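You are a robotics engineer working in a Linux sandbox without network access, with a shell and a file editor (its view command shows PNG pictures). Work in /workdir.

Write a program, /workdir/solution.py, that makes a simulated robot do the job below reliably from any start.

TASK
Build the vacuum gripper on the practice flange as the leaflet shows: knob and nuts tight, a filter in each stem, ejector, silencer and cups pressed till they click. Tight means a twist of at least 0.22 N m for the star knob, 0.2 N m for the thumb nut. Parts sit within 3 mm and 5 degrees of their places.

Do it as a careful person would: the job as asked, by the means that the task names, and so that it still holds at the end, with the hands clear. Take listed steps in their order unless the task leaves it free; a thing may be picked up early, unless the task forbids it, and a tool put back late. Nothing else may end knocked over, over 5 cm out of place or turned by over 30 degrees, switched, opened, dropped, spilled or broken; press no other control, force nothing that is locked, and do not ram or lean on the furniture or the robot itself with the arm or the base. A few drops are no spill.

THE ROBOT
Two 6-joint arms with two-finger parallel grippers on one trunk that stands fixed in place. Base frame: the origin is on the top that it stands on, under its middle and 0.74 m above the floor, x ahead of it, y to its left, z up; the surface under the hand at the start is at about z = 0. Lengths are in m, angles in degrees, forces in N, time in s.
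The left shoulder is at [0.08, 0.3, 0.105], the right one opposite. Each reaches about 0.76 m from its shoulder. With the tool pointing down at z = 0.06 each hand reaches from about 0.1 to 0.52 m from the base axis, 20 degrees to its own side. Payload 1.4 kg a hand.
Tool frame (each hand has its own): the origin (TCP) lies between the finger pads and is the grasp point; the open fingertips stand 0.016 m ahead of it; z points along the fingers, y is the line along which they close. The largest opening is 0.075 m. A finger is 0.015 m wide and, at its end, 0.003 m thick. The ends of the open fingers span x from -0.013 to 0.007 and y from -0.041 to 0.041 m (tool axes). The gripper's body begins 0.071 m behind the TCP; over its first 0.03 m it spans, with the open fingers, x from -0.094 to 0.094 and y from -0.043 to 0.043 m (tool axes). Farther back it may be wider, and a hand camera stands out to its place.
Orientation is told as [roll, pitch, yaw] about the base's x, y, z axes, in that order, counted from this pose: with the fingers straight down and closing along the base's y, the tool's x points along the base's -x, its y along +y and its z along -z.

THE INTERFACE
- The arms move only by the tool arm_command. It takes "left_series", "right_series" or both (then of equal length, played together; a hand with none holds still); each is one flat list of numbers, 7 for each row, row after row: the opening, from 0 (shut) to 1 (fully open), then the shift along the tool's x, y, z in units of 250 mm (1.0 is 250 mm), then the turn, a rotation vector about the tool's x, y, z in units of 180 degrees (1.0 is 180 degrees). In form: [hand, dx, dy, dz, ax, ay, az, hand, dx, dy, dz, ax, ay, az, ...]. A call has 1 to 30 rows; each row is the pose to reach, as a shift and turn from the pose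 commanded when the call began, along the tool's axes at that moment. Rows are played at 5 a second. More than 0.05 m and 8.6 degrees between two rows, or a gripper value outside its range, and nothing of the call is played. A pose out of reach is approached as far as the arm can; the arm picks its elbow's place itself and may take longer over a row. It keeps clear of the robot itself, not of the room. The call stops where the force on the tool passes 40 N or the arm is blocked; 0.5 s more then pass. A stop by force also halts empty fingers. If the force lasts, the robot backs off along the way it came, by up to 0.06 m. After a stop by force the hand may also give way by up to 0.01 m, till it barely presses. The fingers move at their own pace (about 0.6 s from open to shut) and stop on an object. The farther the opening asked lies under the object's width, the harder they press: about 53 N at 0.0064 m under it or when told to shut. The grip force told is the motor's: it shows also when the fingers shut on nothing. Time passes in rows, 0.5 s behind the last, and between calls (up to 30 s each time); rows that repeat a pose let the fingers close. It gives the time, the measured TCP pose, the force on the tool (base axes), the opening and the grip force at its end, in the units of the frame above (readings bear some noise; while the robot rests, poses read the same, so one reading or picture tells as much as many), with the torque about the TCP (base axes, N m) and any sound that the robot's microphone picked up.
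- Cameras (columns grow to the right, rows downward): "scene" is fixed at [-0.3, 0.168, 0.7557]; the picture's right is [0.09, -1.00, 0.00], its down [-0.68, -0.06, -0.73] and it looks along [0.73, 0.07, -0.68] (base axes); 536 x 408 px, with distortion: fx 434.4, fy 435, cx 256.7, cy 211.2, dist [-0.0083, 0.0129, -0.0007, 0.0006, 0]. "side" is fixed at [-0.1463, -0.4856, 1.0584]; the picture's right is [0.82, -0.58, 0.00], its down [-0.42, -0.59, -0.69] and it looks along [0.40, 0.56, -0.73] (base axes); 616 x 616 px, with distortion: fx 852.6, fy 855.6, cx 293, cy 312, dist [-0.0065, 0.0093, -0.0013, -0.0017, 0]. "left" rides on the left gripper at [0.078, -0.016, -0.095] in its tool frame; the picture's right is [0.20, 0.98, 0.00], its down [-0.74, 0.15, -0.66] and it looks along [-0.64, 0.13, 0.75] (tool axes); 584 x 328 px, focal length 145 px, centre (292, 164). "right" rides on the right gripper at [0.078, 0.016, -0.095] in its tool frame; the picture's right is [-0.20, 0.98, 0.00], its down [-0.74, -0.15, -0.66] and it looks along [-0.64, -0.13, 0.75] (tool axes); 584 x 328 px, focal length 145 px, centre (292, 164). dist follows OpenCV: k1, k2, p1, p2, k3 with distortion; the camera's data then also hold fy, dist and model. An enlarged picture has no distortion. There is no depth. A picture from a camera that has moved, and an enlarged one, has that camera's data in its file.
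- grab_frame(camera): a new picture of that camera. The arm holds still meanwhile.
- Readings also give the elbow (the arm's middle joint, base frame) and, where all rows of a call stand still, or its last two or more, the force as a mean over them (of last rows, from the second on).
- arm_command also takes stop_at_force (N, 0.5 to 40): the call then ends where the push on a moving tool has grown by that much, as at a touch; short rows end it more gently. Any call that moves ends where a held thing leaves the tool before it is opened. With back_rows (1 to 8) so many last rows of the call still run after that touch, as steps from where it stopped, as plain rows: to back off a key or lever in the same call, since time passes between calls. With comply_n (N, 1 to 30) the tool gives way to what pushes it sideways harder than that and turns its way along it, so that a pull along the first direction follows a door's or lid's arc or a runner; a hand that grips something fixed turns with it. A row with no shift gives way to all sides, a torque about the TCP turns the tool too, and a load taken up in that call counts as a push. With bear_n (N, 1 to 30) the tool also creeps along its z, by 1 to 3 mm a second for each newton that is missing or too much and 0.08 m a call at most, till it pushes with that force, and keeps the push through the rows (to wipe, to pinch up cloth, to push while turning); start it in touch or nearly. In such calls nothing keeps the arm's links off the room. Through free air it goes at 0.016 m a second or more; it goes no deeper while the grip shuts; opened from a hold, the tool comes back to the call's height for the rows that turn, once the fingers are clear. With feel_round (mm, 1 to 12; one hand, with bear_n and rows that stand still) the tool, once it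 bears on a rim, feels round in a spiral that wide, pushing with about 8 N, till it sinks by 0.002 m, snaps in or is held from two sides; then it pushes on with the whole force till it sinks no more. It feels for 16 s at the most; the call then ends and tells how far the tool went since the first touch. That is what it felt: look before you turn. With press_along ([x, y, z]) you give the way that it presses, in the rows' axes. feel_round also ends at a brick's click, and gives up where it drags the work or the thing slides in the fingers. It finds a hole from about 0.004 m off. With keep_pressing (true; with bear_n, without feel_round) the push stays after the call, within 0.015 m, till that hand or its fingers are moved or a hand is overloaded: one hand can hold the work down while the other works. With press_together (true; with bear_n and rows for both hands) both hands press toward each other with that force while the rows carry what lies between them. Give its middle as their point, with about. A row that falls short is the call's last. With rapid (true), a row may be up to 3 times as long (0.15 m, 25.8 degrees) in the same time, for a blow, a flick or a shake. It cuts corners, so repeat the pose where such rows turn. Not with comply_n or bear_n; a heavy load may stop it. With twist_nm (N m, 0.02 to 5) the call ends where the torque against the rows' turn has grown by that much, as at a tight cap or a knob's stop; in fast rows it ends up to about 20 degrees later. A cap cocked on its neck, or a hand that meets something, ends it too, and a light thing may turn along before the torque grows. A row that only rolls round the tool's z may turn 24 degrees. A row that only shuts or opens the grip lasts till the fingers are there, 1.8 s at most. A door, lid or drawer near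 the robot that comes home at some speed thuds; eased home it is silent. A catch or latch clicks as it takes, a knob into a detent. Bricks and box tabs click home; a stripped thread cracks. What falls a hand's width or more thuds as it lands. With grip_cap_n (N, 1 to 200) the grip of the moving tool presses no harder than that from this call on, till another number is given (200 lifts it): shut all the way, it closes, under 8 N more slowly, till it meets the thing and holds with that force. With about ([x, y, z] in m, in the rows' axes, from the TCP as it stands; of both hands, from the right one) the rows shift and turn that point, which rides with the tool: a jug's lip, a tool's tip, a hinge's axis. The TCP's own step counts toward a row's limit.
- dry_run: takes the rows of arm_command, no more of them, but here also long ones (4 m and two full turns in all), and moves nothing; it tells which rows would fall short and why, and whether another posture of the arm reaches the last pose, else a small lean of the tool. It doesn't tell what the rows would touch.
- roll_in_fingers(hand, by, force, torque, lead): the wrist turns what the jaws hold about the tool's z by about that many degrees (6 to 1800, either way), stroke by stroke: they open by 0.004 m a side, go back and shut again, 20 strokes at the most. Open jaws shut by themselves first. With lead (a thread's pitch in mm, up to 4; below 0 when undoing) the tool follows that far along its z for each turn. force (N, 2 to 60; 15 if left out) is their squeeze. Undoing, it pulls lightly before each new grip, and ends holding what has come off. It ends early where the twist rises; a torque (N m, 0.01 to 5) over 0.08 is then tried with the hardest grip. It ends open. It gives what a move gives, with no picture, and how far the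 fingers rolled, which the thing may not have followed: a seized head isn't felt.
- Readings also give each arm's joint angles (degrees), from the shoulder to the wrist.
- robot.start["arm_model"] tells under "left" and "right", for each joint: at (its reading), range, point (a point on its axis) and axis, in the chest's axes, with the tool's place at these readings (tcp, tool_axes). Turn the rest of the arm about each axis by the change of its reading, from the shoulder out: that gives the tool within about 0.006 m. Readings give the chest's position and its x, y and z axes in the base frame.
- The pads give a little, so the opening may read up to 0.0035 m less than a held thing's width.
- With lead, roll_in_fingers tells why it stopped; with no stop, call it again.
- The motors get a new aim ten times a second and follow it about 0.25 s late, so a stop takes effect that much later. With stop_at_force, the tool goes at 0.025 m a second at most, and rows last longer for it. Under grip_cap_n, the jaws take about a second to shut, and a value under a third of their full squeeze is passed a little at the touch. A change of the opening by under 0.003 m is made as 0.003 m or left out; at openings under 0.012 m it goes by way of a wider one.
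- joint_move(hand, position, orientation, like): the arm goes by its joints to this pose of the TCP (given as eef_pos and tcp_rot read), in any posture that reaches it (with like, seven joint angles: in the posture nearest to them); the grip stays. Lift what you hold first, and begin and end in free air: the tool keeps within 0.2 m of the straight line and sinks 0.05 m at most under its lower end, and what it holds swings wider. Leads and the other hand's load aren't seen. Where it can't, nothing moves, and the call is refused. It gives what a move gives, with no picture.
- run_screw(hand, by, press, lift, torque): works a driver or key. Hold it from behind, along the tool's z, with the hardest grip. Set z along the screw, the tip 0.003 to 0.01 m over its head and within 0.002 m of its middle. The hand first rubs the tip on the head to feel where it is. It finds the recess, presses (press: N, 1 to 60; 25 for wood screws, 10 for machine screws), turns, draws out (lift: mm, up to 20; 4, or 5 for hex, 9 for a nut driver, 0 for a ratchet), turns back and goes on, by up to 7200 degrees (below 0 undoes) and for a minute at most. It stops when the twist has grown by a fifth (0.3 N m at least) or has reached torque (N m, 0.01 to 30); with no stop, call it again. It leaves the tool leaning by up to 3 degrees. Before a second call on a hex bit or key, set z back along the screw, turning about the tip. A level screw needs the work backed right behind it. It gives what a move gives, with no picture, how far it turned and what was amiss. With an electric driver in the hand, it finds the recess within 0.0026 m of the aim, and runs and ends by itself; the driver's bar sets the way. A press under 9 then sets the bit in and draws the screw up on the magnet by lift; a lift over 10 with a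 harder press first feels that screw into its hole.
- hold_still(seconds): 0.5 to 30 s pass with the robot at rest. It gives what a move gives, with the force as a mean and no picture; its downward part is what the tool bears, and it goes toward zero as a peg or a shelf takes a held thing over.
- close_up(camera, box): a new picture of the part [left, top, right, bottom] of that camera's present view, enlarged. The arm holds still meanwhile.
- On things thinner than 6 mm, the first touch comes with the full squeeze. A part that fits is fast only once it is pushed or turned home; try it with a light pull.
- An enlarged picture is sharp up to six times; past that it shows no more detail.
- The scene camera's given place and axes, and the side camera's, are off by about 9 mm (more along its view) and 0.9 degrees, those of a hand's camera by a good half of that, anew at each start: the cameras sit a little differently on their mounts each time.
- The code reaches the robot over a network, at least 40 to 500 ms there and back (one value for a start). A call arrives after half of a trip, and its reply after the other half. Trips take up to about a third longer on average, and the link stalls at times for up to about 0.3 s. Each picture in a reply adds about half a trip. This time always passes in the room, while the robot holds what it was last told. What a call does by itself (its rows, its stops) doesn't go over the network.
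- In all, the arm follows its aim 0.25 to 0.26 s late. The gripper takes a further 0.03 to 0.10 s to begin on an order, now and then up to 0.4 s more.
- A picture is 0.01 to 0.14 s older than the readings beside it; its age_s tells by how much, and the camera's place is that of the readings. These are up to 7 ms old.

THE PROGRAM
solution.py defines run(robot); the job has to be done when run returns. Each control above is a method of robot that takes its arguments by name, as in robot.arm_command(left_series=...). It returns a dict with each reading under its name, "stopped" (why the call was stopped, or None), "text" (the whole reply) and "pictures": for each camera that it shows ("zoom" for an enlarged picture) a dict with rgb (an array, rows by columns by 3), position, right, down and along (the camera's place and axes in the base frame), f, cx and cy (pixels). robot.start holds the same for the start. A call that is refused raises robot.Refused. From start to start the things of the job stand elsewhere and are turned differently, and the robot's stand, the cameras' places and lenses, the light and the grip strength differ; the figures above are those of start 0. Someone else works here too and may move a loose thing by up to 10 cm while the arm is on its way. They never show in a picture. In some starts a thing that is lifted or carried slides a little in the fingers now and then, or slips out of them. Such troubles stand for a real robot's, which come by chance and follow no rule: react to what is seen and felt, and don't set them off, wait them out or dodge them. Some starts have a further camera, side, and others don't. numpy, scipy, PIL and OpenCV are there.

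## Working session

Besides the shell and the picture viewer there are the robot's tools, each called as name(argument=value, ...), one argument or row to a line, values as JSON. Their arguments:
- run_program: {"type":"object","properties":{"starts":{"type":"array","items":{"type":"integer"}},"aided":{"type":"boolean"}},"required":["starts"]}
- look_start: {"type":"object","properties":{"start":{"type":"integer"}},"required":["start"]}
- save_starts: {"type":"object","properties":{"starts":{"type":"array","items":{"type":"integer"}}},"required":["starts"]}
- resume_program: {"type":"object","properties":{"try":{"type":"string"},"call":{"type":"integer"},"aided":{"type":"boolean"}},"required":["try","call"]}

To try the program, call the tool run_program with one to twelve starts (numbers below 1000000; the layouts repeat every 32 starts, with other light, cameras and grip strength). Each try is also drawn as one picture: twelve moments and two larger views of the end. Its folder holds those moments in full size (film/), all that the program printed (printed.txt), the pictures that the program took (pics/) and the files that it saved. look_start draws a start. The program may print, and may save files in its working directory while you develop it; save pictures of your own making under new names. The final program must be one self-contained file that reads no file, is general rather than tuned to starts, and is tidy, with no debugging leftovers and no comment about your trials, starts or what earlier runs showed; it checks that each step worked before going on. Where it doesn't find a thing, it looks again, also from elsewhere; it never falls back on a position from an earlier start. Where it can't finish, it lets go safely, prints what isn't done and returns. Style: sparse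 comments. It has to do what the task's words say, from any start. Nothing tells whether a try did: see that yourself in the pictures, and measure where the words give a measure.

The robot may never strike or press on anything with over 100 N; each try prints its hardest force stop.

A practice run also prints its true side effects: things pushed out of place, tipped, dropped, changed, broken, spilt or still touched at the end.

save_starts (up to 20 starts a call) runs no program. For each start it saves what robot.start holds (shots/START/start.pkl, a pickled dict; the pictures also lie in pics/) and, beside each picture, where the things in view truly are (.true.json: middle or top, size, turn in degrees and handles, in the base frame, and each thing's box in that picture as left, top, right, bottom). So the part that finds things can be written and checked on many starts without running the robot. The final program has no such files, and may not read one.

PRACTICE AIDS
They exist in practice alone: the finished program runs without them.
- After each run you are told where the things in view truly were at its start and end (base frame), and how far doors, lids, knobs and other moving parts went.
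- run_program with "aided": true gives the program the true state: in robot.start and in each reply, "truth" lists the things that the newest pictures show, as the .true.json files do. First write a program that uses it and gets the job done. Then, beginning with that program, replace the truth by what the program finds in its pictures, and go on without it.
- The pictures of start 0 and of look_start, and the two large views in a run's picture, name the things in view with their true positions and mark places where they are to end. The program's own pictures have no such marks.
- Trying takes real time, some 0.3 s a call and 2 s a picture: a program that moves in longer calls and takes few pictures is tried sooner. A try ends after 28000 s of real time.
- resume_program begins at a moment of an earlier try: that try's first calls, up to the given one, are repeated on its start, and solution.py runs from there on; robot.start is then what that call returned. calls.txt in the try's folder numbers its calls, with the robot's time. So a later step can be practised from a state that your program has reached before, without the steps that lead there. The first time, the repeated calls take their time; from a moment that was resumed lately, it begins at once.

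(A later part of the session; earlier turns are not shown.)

View /workdir/runs/039_start36/film.png

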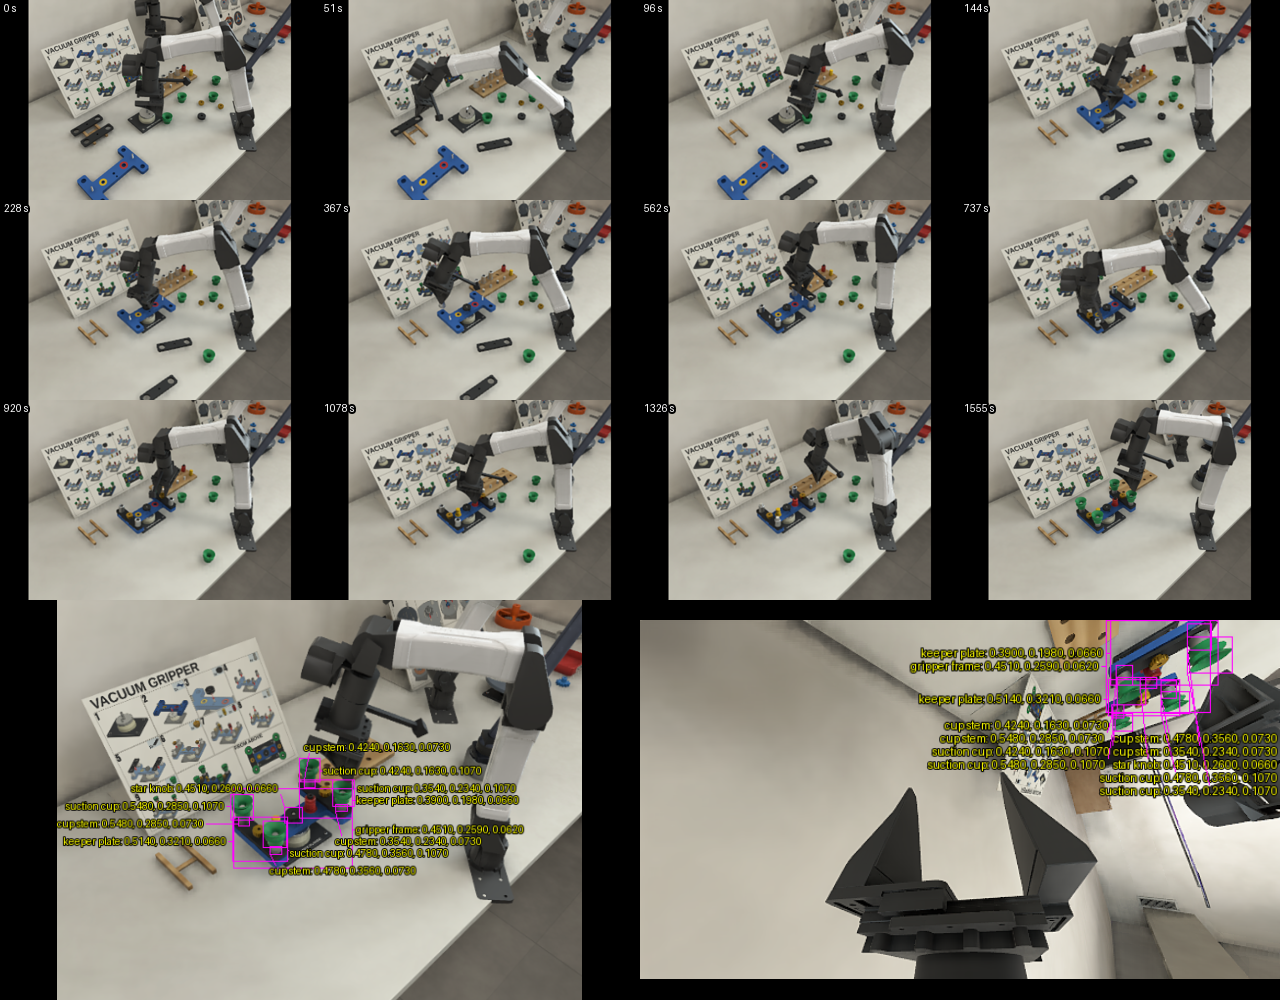

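```bash
cd /workdir; grep -v "candidate\|route\|   look" runs/039_start42/notes.txt | cut -c1-190 | head -150
```

```text
[9 8] leaflet left 0.55 [ -8. 280.   0.] [0. 0. 2.]
[10 8] found frame left [514.3 459.9   0. ] [  -0.     0.  -151.5]
[11 8] found keeper left [722.  290.8  11.7] [ -0.1   0.2 135.3]
[12 8] found keeper left [670.7 341.9  11.8] [ -0.    0.1 135.1]
[13 8] leaflet side 0.42 [ -4. 280.   0.] [0. 0. 0.]
[14 8] found tray side [379.2  28.7  -0. ] [   0.    -0.1 -145.9]
[15 8] found cup side [161.9  20.1  -0. ] [ 0. -0. -0.]
[16 8] found cup side [217.9 190.5  -0. ] [ 0. -0. -0.]
[17 8] found cup side [267.8  98.2  -0. ] [ 0. -0. -0.]
[18 8] found cup side [331.4 139.1  -0. ] [ 0. -0. -0.]
[19 8] found knob side [327.  262.3   0. ] [-0. -0.  0.]
[20 8] found nut side [246.9 253.2   0. ] [ 0. -0. -0.]
[21 8] found nut side [144.  169.2   0. ] [ 0. -0. -0.]
[21 8] ===== frame 0 real 49 cpu 4
[21 8] drag [673.2 344.   11.9] [ -0.    0.1 135.2] -> [589.3 343.3   0. ] [ 0.  0. 82.] [ 0. 31. 60.]
[31 32]   drawn [621.65 316.1    4.71] [623.98 315.72   6.76] [1.1 0.  1.9]
[32 34]   drawn [603.16 323.71   0.5 ] [610.81 321.24   4.85] [ 1.3 -0.9  0.6]
[33 35]   drawn [584.55 331.04   0.5 ] [595.95 328.08   4.89] [1.1 0.5 0.6]
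[34 36]   drawn [565.83 338.08   0.5 ] [580.54 334.8    4.97] [ 1.  -1.2  1.1]
[35 38]   drawn [547.   344.82   0.5 ] [563.47 340.68   5.02] [ 1.8 -1.2  1.7]
[36 39]   drawn [528.06 351.25   0.5 ] [539.94 349.62   5.13] [ 1.7 -1.3  2.2]
[40 45] leaflet left 0.56 [-12. 284.   0.] [0. 0. 2.]
[41 45] found keeper left [582.9 370.1   1.9] [  0.5   0.4 118.4]
[41 45] set aside keeper [582.9 370.1   1.9] [  0.5   0.4 118.4] -> [392.1 579.7  -0. ] [  0.    0.  130.1] 0.54
[46 51] take keeper [-0.47  0.1   1.03] [-0.2  0.8 -0.7]
[47 53] took keeper 0.0327 [ 2.5 -0.  15.7] [-151.8   -0.    90. ]
[50 56] lifted [ 3.3  0.1 16. ] [-152.    -0.4   90.7] [-2.1 -0.1 -0.3]
[52 59]    loosened keeper 0.78 -> 0.79
[53 62]   at [-0.9  0.3 -0. ] [0.2 0.1 0. ] [-0.8 -0.4  6. ]
[57 66] drag [723.5 292.5  12.1] [ -0.   -0.1 135.2] -> [631.4 256.4   0. ] [  0.    0.  103.9] [  0.  43. -60.]
[65 84]   drawn [672.17 254.01   4.43] [674.74 253.05   4.76] [-0.5  0.7 -1.2]
[66 86]   drawn [652.35 251.33   0.5 ] [658.27 250.43   4.89] [0.1 0.2 0.4]
[67 87]   drawn [632.51 248.79   0.5 ] [640.65 247.34   4.69] [0.7 0.2 0.9]
[68 89]   drawn [612.65 246.39   0.5 ] [623.94 245.39   4.69] [ 2.2 -0.7  1.3]
[69 90]   drawn [592.78 244.14   0.5 ] [605.05 242.74   4.81] [ 2.9 -0.7  1.1]
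[70 91]   drawn [572.89 242.05   0.5 ] [586.86 240.7    5.01] [ 3.1 -1.3  1.5]
[74 98] leaflet left 0.58 [ -8. 280.   0.] [0. 0. 1.]
[75 98] found keeper left [631.  256.7   7.5] [ -4.9  -1.7 111.6]
[75 98] set aside keeper [631.  256.7   7.5] [ -4.9  -1.7 111.6] -> [286.1 389.1  -0. ] [  0.    0.  111.5] 0.20
[80 103] take keeper [-0.38 -0.8   0.37] [0.2 0.9 0.8]
[81 104] took keeper 0.0327 [ 3.  -0.  15.9] [-146.7    0.    90. ]
[84 107] lifted [ 3.8  0.2 16.4] [-146.8   -0.1   90. ] [-0.6  0.1 -1. ]
[87 114]   at [ 0.1 -3.8 -0.3] [-1.   0.  -0.2] [-1.6 -0.1  7.5]
[91 118] chose frame [517.9 461.3   0. ] [   0.1    0.  -151.6] cost 0.27 tilt 16 stroke 0
[96 127] take frame [0.4  0.28 3.32] [ 0.9  0.7 -0.4]
[97 128] took frame 0.0481 [ 0.3  0.  16.2] [-180.   16.    0.]
[100 131] lifted [ 1.4  0.1 16.5] [-179.8   16.1    0. ] [-0.9 -0.9 -3.1]
[109 145]   at [ 0.8 -2.3 33.1] [-0.5 -0.5 -0.1] [-0.7 -0.1 -2.3]
[110 147]   at [ 0.1 -0.4 30.2] [ 0.2  0.1 -0.2] [-0.1  0.2  4. ]
[116 154]   at [ 0.3  0.1 35.4] [-0.1 -0.   0. ] [-0.2 -0.7 -2.2]
[117 156]   at [-0.6 -0.4 30.2] [0.5 0.4 0.1] [-0.2 -0.4  4.2]
[122 160]   at [-1.5  0.2 35.6] [-0.1  0.2  0. ] [ 0.5  0.1 -2. ]
[123 163]   at [-1.2 -0.8 30.5] [0.6 0.6 0.1] [-0.4  0.   4.9]
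[129 171]   at [ 1.7 -0.5 34.5] [-0.1 -0.1 -0. ] [ 0.5 -0.2 -2.8]
[130 173]   at [ 1.  -0.1 20.8] [0.2 0.1 0. ] [ 0.4 -0.7 -2.1]
[131 175]   at [1.1 0.  0.3] [ 0.5  0.3 -0.1] [0.3 0.6 3. ]
[135 179] inspect frame 0.95 [ 0.1 -0.1  0.9] [ 0.1  0.1 -0.1]
[135 179] ===== knob 1 real 329 cpu 22
[135 179] chose knob [327.6 261.2  -0. ] [-0.  0. -0.] cost 0.69 tilt 16 stroke 180
[143 194] take knob [ 0.03 -0.09 -0.53] [ 0.4 -0.2  0.1]
[144 195] took knob 0.0348 [ 3.3  0.  21.2] [-169.8  -12.6  140.6]
[147 198] lifted [ 2.5  0.2 20.8] [-169.7  -13.2  140.5] [ 1.  -0.5  0.1]
[153 211]   at [-0.1  0.2 17.9] [   0.1   -0.2 -112.2] [ 0.2 -0.7  0. ]
[154 213]   at [-0.9 -0.4 13.4] [  -1.1    0.7 -112.1] [-0.7  0.3  3.3]
[161 224]   at [ 0.2 -0.1 17.6] [  -0.    -0.2 -112.1] [-1.2 -0.3  0.2]
[162 226]   at [-0.3  0.4 13.6] [  -0.7    0.6 -112.2] [ 0.3 -0.1  3.7]
[166 232]   at [-1.4 -0.7 17.6] [   0.1   -0.  -112.3] [1.4 0.5 0.1]
[167 234]   at [-1.8 -0.  13.2] [  -0.6    0.3 -112.4] [ 0.5 -1.3  4.4]
[171 242]   at [ 1.3  0.8 19. ] [  -0.1   -0.1 -112.1] [ 0.6 -0.8 -0.7]
[172 244]   at [ 0.   1.  13.3] [  -0.6    0.3 -112.1] [ 1.2 -0.6  5.3]
[175 248]   at [ 0.7 -1.6 18.8] [   0.     0.  -112.3] [-0.5  0.4  0.2]
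[176 250]   at [-0.3 -0.8 13. ] [  -0.7    0.4 -112.3] [ 0.7 -0.3  5.8]
[180 257]   at [-0.8  1.  18.6] [   0.1   -0.1 -112.2] [ 0.2 -0.1  0. ]
[181 259]   at [-1.2  0.8 13.3] [  -0.9    0.4 -112.3] [ 0.  -0.4  3.8]
[184 263]   at [-2.1 -0.9 19. ] [   0.     0.1 -112.3] [-0.8 -0.7  0.5]
[185 265]   at [-2.5 -0.5 13.4] [  -1.     0.7 -112.3] [0.2 0.8 3.8]
[188 269]   at [ 1.6  0.6 18.8] [   0.1   -0.2 -112.1] [-0.6  0.  -0.7]
[189 271]   at [ 1.2  1.8 13.4] [  -1.     0.6 -112.4] [-0.4  1.3  3.9]
[190 272] TROUBLE the knob does not go in
[195 285]   at [ 0.2  0.2 -0.4] [ 0.1 -0.4 -0.2] [0.2 0.8 7. ]
[198 289] chose knob [327.8 261.8  -0.1] [ 0.  0. -0.] cost 0.69 tilt 16 stroke 180
[203 293] take knob [-0.45  0.27  0.05] [0.3 0.1 0.1]
[204 295] took knob 0.0348 [ 2.1  0.  19.4] [-169.8  -12.7  140.8]
[207 298] lifted [ 1.5  0.1 19.2] [-169.7  -12.9  140.7] [ 0.6  0.3 -0.6]
[213 310]   at [-0.4  0.2 18.7] [  -0.1    0.2 -112.5] [-0.1 -0.2 -0.4]
[214 312]   at [-0.   0.  13.2] [  -0.6    0.4 -112.6] [-0.3  0.   5.6]
[220 320]   at [-0.2 -0.4 19.5] [   0.1    0.1 -112.3] [-1.   0.1 -0.1]
[221 322]   at [-0.2  0.5 13.5] [  -0.6    0.2 -112.6] [0.  0.  6.7]
[224 326]   at [-1.6 -0.4 19.2] [  -0.1   -0.2 -112.5] [-0.1 -1.   0.8]
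[225 328]   at [-1.4  0.2 13.5] [  -0.6    0.2 -112.5] [ 0.2 -1.2  6.6]
[230 338]   at [ 1.4  0.5 19.3] [  -0.     0.1 -112.5] [ 0.1  0.5 -0.7]
[231 340]   at [ 0.9  1.8 13.5] [  -0.6    0.2 -112.5] [ 1.  -1.   7.8]
[235 347]   at [ 0.6 -1.3 17.6] [   0.    -0.1 -112.5] [ 0.9 -0.2 -0.5]
[236 349]   at [ 0.2 -0.6 12.9] [  -0.8    0.4 -112.6] [-0.5  0.1  3.4]
[239 354]   at [-0.3  1.3 20.1] [  -0.    -0.1 -112.2] [0.7 0.1 0.4]
[240 356]   at [-1.7  1.2 13.7] [  -1.     0.4 -112.6] [ 0.  -0.1  3.6]
[244 363]   at [-1.3  0.5 19.8] [  -0.1    0.2 -113. ] [ 1.5 -0.7  0.2]
[245 365]   at [-2.7 -1.1 13.7] [  -0.9    0.6 -112.4] [-0.3  0.6  6.2]
[249 372]   at [ 1.8  0.6 19.5] [   0.     0.1 -112.5] [ 0.   0.2 -0.4]
[250 374]   at [1.9 0.4 7. ] [  -0.2    0.  -112.5] [0. 0. 3.]
[251 375]   at [2.  0.6 6.8] [  -0.2    0.1 -112.5] [1.2 0.2 5.5]
[253 382] stroke 0 179 False 0.04 [] [ 1.6 -0.8 -0.5] 0.0348 [-0.  0. 23.] [   0.     0.  -112.4]
[256 386]    loosened knob 0.70 -> 0.70
[259 395] stroke 1 179 False 0.01 [] [ 1.  -1.1  0. ] 0.0346 [ 0.1 -0.1 22.6] [   0.     0.2 -112.4]
[265 408] stroke 2 179 False 0.05 [] [-1.7  1.3  0.1] 0.0348 [ 0.  -0.2 21.9] [   0.1    0.1 -112.4]
[269 420] stroke 3 179 False 0.03 [] [ 1.5 -0.4  0.3] 0.0348 [ 0.  -0.2 21.3] [   0.1    0.1 -112.4]
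[273 432] stroke 4 179 False 0.02 [] [-1.1 -0.5 -1.1] 0.0348 [ 0.  -0.2 20.7] [   0.1    0.1 -112.4]
[277 443] stroke 5 179 False 0.03 [] [ 0.3 -0.7 -0.1] 0.0348 [ 0.  -0.2 20.1] [   0.1    0.1 -112.4]
[283 456] stroke 6 180 False 0.01 [] [ 1.3 -0.6  0.1] 0.0348 [-0.  -0.2 19.4] [   0.1    0.  -112.4]
[286 461]    loosened knob 0.72 -> 0.71
[289 469] stroke 7 179 False 0.02 [] [-0.3 -0.4  0.3] 0.0348 [-0.  -0.2 18.8] [   0.1    0.1 -112.4]
[293 481] stroke 8 179 False -0.01 [] [ 0.4 -0.8  0.8] 0.0348 [-0.  -0.2 18.2] [   0.1    0.1 -112.4]
[297 492] stroke 9 179 False 0.06 [] [ 0.8 -0.8  0.2] 0.0348 [-0.  -0.2 17.5] [   0.1    0.1 -112.4]
[301 504] stroke 10 179 False 0.04 [] [ 0.3 -0.3 -0.2] 0.0348 [-0.  -0.2 16.9] [   0.1    0.1 -112.4]
[304 509]    loosened knob 0.67 -> 0.67
[307 517] stroke 11 179 False 0.01 [] [ 0.8 -1.1 -0.2] 0.0346 [ 0.  -0.2 16.3] [   0.1    0.1 -112.4]
[313 526] STOP None stopped in row 5 (left hand): the torque grew by the amount asked; the commanded pose is now the measured one
[320 532] tight [0.16 0.31 0.34 0.44 0.43 0.57 0.67]
[324 536]    loosened knob 0.79 -> 0.81
[324 536] inspect knob 0.79 [ 0.1 -0.1 -0.2] [   0.     0.1 -112.4]
[324 536] ===== stem 2 real 763 cpu 35
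[324 536] chose stem [356.  -19.4  14.1] [   0.    -0.2 -145.7] cost 0.38 tilt 28 stroke 0
[326 540]    loosened tray 0.28 -> 0.29
[329 545]    loosened tray 0.00 -> 0.00
[330 546] take stem [-0.11  0.72  0.08] [ 0.2  0.2 -0.3]
[331 548] took stem 0.0208 [ 9.7  0.  30.6] [152.3   4.  -82.4]
[334 551]    loosened stem 0.68 -> 0.69
[334 551] lifted [ 9.2  0.5 30.7] [152.1   3.6 -82.2] [-1.5  1.7 -1.6]
[336 554]    loosened stem 0.64 -> 0.64
[339 559]    loosened stem 0.63 -> 0.65
[341 564]   at [-0.2 -0.7 14.6] [-0.   0.  35.2] [-0.2  0.  -0.9]
[342 566]   at [0.4 0.5 3.1] [ 0.2  0.  35.1] [ 0.4  0.6 -1. ]
[343 568]   at [-0.5 -0.6  0.1] [ 0.3  0.1 35.2] [ 1.6 -0.3  3.8]
[347 571] inspect stem 0.87 [-0.1  0.2  0.5] [-0.2 -0.  35.1]
[347 571] ===== stem 3 real 811 cpu 37
[347 571] chose stem [435.4  34.6  13.8] [   0.    -0.1 -145.7] cost 0.27 tilt 16 stroke 0
[349 575]    loosened tray 0.56 -> 0.56
[352 579]    loosened tray 0.00 -> 0.00
[353 581] take stem [-0.88  0.94 -0.89] [0.7 0.4 0.2]
[354 582] took stem 0.0208 [ 7.3  0.  33.6] [164.5   5.7 -70.3]
[357 585]    loosened stem 0.76 -> 0.75
[357 585] lifted [ 7.1  0.1 33.4] [164.2   5.7 -70.3] [ 0.2  0.8 -0.7]
[364 598]   at [ 0.5  0.1 13.9] [-0.   0.  32.4] [ 0.7  0.  -0.2]
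[365 600]   at [ 0.2 -0.4  0.5] [-0.2  0.1 32.4] [ 0.2  0.8 -0.6]
[366 602]   at [ 0.2 -0.5 -0.1] [ 0.3  0.1 32.5] [ 0.1 -0.4  3.4]
[370 605] inspect stem 0.89 [0.2 0.2 0.3] [ 0.2  0.2 32.5]
[370 605] ===== stem 4 real 857 cpu 39
[370 605] chose stem [395.8   7.6  14. ] [  -0.    -0.1 -145.7] cost 0.27 tilt 16 stroke 0
[372 609]    loosened tray 0.66 -> 0.66
[378 621] take stem [-1.49  0.55 -0.33] [-0.1 -0.2  0.5]
```

```bash
cd /workdir; ls; wc -l src/*; cat b.sh; nproc; free -g
```

```text
__pycache__
_all.py
all.sh
b.sh
build.sh
cal.py
cal0.pkl
calls.py
devlib.py
dumps
err0.pkl
found.pkl
last.sh
lay.pkl
lay.py
leaf.pkl
leaf.py
leaf2.py
mont.py
old
pics
refine.py
replay.py
runs
shots
sim.py
solution.py
src
start0
study.py
study2.py
study3.py
t.py
tfind.py
top.py
v
w0.pkl
world0.py
  251 src/arm.py
   92 src/dbg.py
  123 src/find.py
  226 src/job.py
  158 src/kin.py
  170 src/plan.py
  150 src/room.py
  163 src/shapes.py
  288 src/skills.py
  271 src/vision.py
  204 src/world.py
 2096 total
#!/bin/bash
cd /workdir/src; cat $(for n in kin shapes vision world room arm find plan skills job dbg "$@"; do echo $n.py; done) > ../solution.py; python3 -m py_compile ../solution.py
2
               total        used        free      shared  buff/cache   available
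Mem:               3           0           3           0           0           3
Swap:              0           0           0
```

```bash
cd /workdir; cat src/job.py
```

```text
# ---------------------------------------------------------------- the job

STEMS = [(i * STEM_AT[0], j * STEM_AT[1]) for i, j in CORNERS]
STUDS = [(-STUD_AT, 0), (STUD_AT, 0)]

# The leaflet's steps: the part, its places on the frame and its height over the frame's underside (mm).
STEPS = [('frame', [(0, 0)], 0), ('knob', [(0, 0)], FRAME_THICK), ('stem', STEMS, FRAME_THICK), ('keeper', STUDS, FRAME_THICK + COLLAR),
         ('nut', STUDS, FRAME_THICK + COLLAR + KEEPER_THICK), ('silencer', [(-PORT_AT, 0)], FRAME_THICK),
         ('ejector', [(PORT_AT, 0)], FRAME_THICK), ('filter', STEMS, FRAME_THICK + 28), ('cup', STEMS, FRAME_THICK + 32)]
ORDER = [kind for kind, *_ in STEPS]


def find_flange(cell):
    cameras = [arm.camera for arm in cell.arms] + cell.fixed
    views = [cell.view(camera, cell.robot.start['pictures'][camera.name]) for camera in cameras]
    for inward in (0, 35, -25, None):
        for view in views:
            for T in candidates(cell, view, 'flange', 3):
                if confirm(cell, view.camera, 'flange', T):
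                    return cell.things[-1]
        if inward is not None:
            for arm in cell.arms:
                arm.play([np.radians([-SIDE[arm.hand] * inward, -10, 95, 85, 0, 0])] * 2)
            views = (cell.snap(camera) for camera in cameras)
    raise Trouble('the flange is nowhere to be seen')


def park(arm):
    """Folds an arm up, and turns it outward if there is room."""
    folded = np.r_[arm.aim[0], TUCKED[1], 0]
    arm.play([np.r_[arm.aim[0], TUCKED[1, 0], arm.aim[2:]], folded])
    room = Room(arm, [t.body() for t in arm.cell.things])
    way = np.linspace(folded, np.r_[SIDE[arm.hand] * math.pi / 2, folded[1:]], 12)
    if all(room.crowding(q, arm.tool.model(q), OPENING, (0.08, 0.08)) < 0.1 for q in way):
        arm.play(way[-1:])


class Builder(Worker):
    def __init__(self, cell, flange):
        super().__init__(cell, min(cell.arms, key=lambda arm: arm.away(flange.p)))
        self.seats = []
        for kind, places, z in STEPS:
            seats = [Seat(kind, pose(np.array([x, y, FLANGE_TOP + z]) * MM), flange, PARTS[kind].entry, True) for x, y in places]
            self.seats += sorted(seats, key=lambda seat: -self.arm.away(seat.p))

    def prepare(self):
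        arm = self.arm
        park(next(a for a in self.cell.arms if a is not arm))
        self.overlook(apply(self.fitted[0].T, [0, -0.12, 0]))
        for width in (0.05, OPENING):
            arm.set_width(width)
            self.cell.look(arm.camera, apply(arm.T, [-0.01, 0, 0]), 0.055, things=arm.fingers)
        self.search()

    def ahead(self, part, seat):
        """The bodies that will stand around when a part is due for a seat."""
        step = ORDER.index(seat.kind)
        return ([t.body() for t in self.cell.things if t is not part and (t in self.fitted or t.kind not in ORDER[:step + 1])]
                + [Body(s.kind, s.T) for s in self.seats if s is not seat and not s.part and ORDER.index(s.kind) <= step])

    def move(self, part, seat):
        self.take(part, seat.grip.hold)
        self.lift(part)
        self.insert(part, seat)

    def set_aside(self, part, seat):
        """Stands a part where it can be taken to its seat from. False if there is no such place."""
        now, then = self.bodies(part), self.ahead(part, seat)
        limits = [limit for limit in (0.6, 0.85) if taking_cost(self.arm, part.kind, part.T, now, limit) < math.inf]
        spots = limits and free_spots(self.arm, part, now + [Body(s.kind, s.T) for s in self.seats])[:30]
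        for limit, T in itertools.product(limits, spots):
            spot = Seat(part.kind, T)
            if plan(self.arm, T, seat, then, then, 0.6).cost < math.inf:
                spot.grip = plan(self.arm, part.T, spot, now, now, limit)
                if spot.grip.cost < math.inf:
                    note('set aside', part.kind, show(part.T), '->', show(T), '%.2f' % spot.grip.cost)
                    self.move(part, spot)
                    self.leave(spot)
                    self.let_go(part.kind)
                    self.look(part)
                    return True
        return False

    def out_of_reach(self, part):
        """Whether a part could not be taken from where it stands once it is due."""
        seat = next(s for s in self.seats if s.kind == part.kind and not s.part)
        then = self.ahead(part, seat)
        return plan(self.arm, part.T, seat, then, then, 0.65).cost == math.inf

    def make_room(self):
        """Fetches the parts that lie too far, or that the growing gripper would put out of the hand's reach."""
        for kind in ('keeper', 'cup', 'knob', 'nut', 'stem', 'filter', 'keeper'):
            seat = next(s for s in self.seats if s.kind == kind)
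            for _ in range(8):
                parts = sorted(self.loose(kind), key=lambda t: self.arm.away(t.p))
                if not any(self.out_of_reach(t) and self.bring_near(t, seat) for t in parts):
                    break

    def choose(self, seat):
        """A part for the seat, brought within reach if need be; sets the seat's grip."""
        for _ in range(4):
            if not self.loose(seat.kind):
                self.search()
                self.restock()
            parts = sorted(self.loose(seat.kind), key=lambda t: self.arm.away(t.p))
            if not parts:
                raise Trouble(f'no {seat.kind} is to be seen')
            for limit in (0.7, 0.95):
                grips = [plan(self.arm, t.T, seat, self.bodies(t), self.bodies(t), limit) for t in parts]
                seat.grip, part = min(zip(grips, parts), key=lambda pair: pair[0].cost)
                if seat.grip.cost < math.inf:
                    note('chose', part.kind, show(part.T), 'cost %.2f tilt %.0f' % (seat.grip.cost, 180 - math.degrees(lean_of(seat.grip.hold))), 'stroke %.0f' % math.degrees(seat.grip.stroke))
                    return part
                if limit < 0.9 and any(self.bring_near(t, seat) for t in parts):
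                    break
            else:
                break
        raise Trouble(f'no {seat.kind} can be brought to its place')

    def bring_near(self, part, seat):
        if self.set_aside(part, seat):
            return True
        way = plan_drag(self.arm, part, self.bodies(part)) if part.kind == 'keeper' else None
        if way:
            note('drag', show(part.T), '->', show(way.end), np.degrees(way.angles))
            self.drag(part, way)
        return bool(way)

    def inspect(self, seat):
        """Checks that the part stands in its seat; the seats above it then go by it."""
        part, play = seat.part, spread(1, 4, 3, 2 * (seat.kind in OBLONG))
        support = self.look(part, 0.03, play=play) or 0
        if support < SEEN:
            self.overlook(seat.p, seat.p[2] + 0.09)
            support = max(self.look(part, camera=camera, play=play) or 0 for camera in [self.arm.camera] + self.cell.fixed)
        miss = inv(seat.T) @ part.T
        note('inspect', part.kind, '%.2f' % support, show(miss))
        if support < UNSEEN or np.linalg.norm(miss[:3, 3]) > 0.0028 or lean_of(miss) > 0.07:
            if support < UNSEEN or part.kind not in THREADS:
                self.fitted.remove(part)
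                seat.part = None
            if support < UNSEEN:
                self.lose(part)
            raise Trouble(f'the {part.kind} does not sit right')
        local = pose([*part.local[:2, 3], seat.local[2, 3]], rz(yaw_of(part.local)))
        self.cell.belief.attach(part, seat.parent, local, spread(0.25, 0.15, 0.2, 0.8 * (seat.kind in OBLONG)))
        for above in self.seats[self.seats.index(seat) + 1:]:
            if part.kind == 'frame' or part.kind == 'stem' and np.linalg.norm((above.p - seat.p)[:2]) < 0.005:
                above.local, above.parent = inv(seat.T @ pose(R=rz(seat.grip.turn))) @ above.T, part

    def fill(self, seat):
        if seat.part:
            self.take(seat.part, seat.grip.hold)
        else:
            if seat is self.seats[0]:
                self.make_room()
            part = self.choose(seat)
            self.move(part, seat)
            seat.part = part
            self.fitted.append(part)
        if seat.kind in THREADS:
            self.screw(seat)
        elif seat.kind in SNAPS:
            self.press(seat)
        else:
            self.leave(seat)
        self.let_go(seat.kind)
        if seat.kind == 'knob':
            self.cell.belief.loosen(seat.parent, spread(0.2, 0, 0, 1.5))
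        self.inspect(seat)
        seat.done = True

    def recover(self, seat):
        """Frees the hand after a mishap: a part that is still held goes back to where it came from."""
        arm = self.arm
        part, arm.held = arm.held, None
        arm.play([arm.aim] * 2)
        if part and arm.width < 0.6 * PARTS[part.kind].width:
            self.cell.forget(part)
        elif part:
            arm.held = part
            try:
                if part is not seat.part:
                    arm.rise(0.03)
                    self.insert(part, self.home)
            finally:
                self.leave(seat if part is seat.part else self.home)
        arm.set_width(max(arm.width + 0.008, PARTS[seat.kind].opening))
        arm.rise(0.04)

    def build(self):
        for seat in self.seats:
            checkpoint(self, seat)
            for _ in range(6):
                if seat.done:
                    break
                try:
                    self.fill(seat)
                except Trouble as trouble:
                    print(f'{seat.kind}: {trouble}')
                    note('TROUBLE', trouble)
                    with contextlib.suppress(Trouble):
                        self.recover(seat)
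            if not seat.done:
                raise Trouble(f'the {seat.kind} could not be fitted')

    def withdraw(self):
        arm = self.arm
        arm.play(Room(arm, self.bodies()).route(np.r_[arm.aim[0], TUCKED[0], 0]), OPENING)


def run(robot):
    cell, builder = Cell(robot), None
    try:
        builder = Builder(cell, find_flange(cell))
        builder.prepare()
        builder.build()
        print('The gripper is built.')
    except Trouble as trouble:
        missing = [seat.kind for seat in builder.seats if not seat.done] if builder else ORDER
        print(f'Giving up: {trouble}. Not fitted: {", ".join(missing)}.')
    if builder:
        with contextlib.suppress(Trouble):
            builder.withdraw()
```

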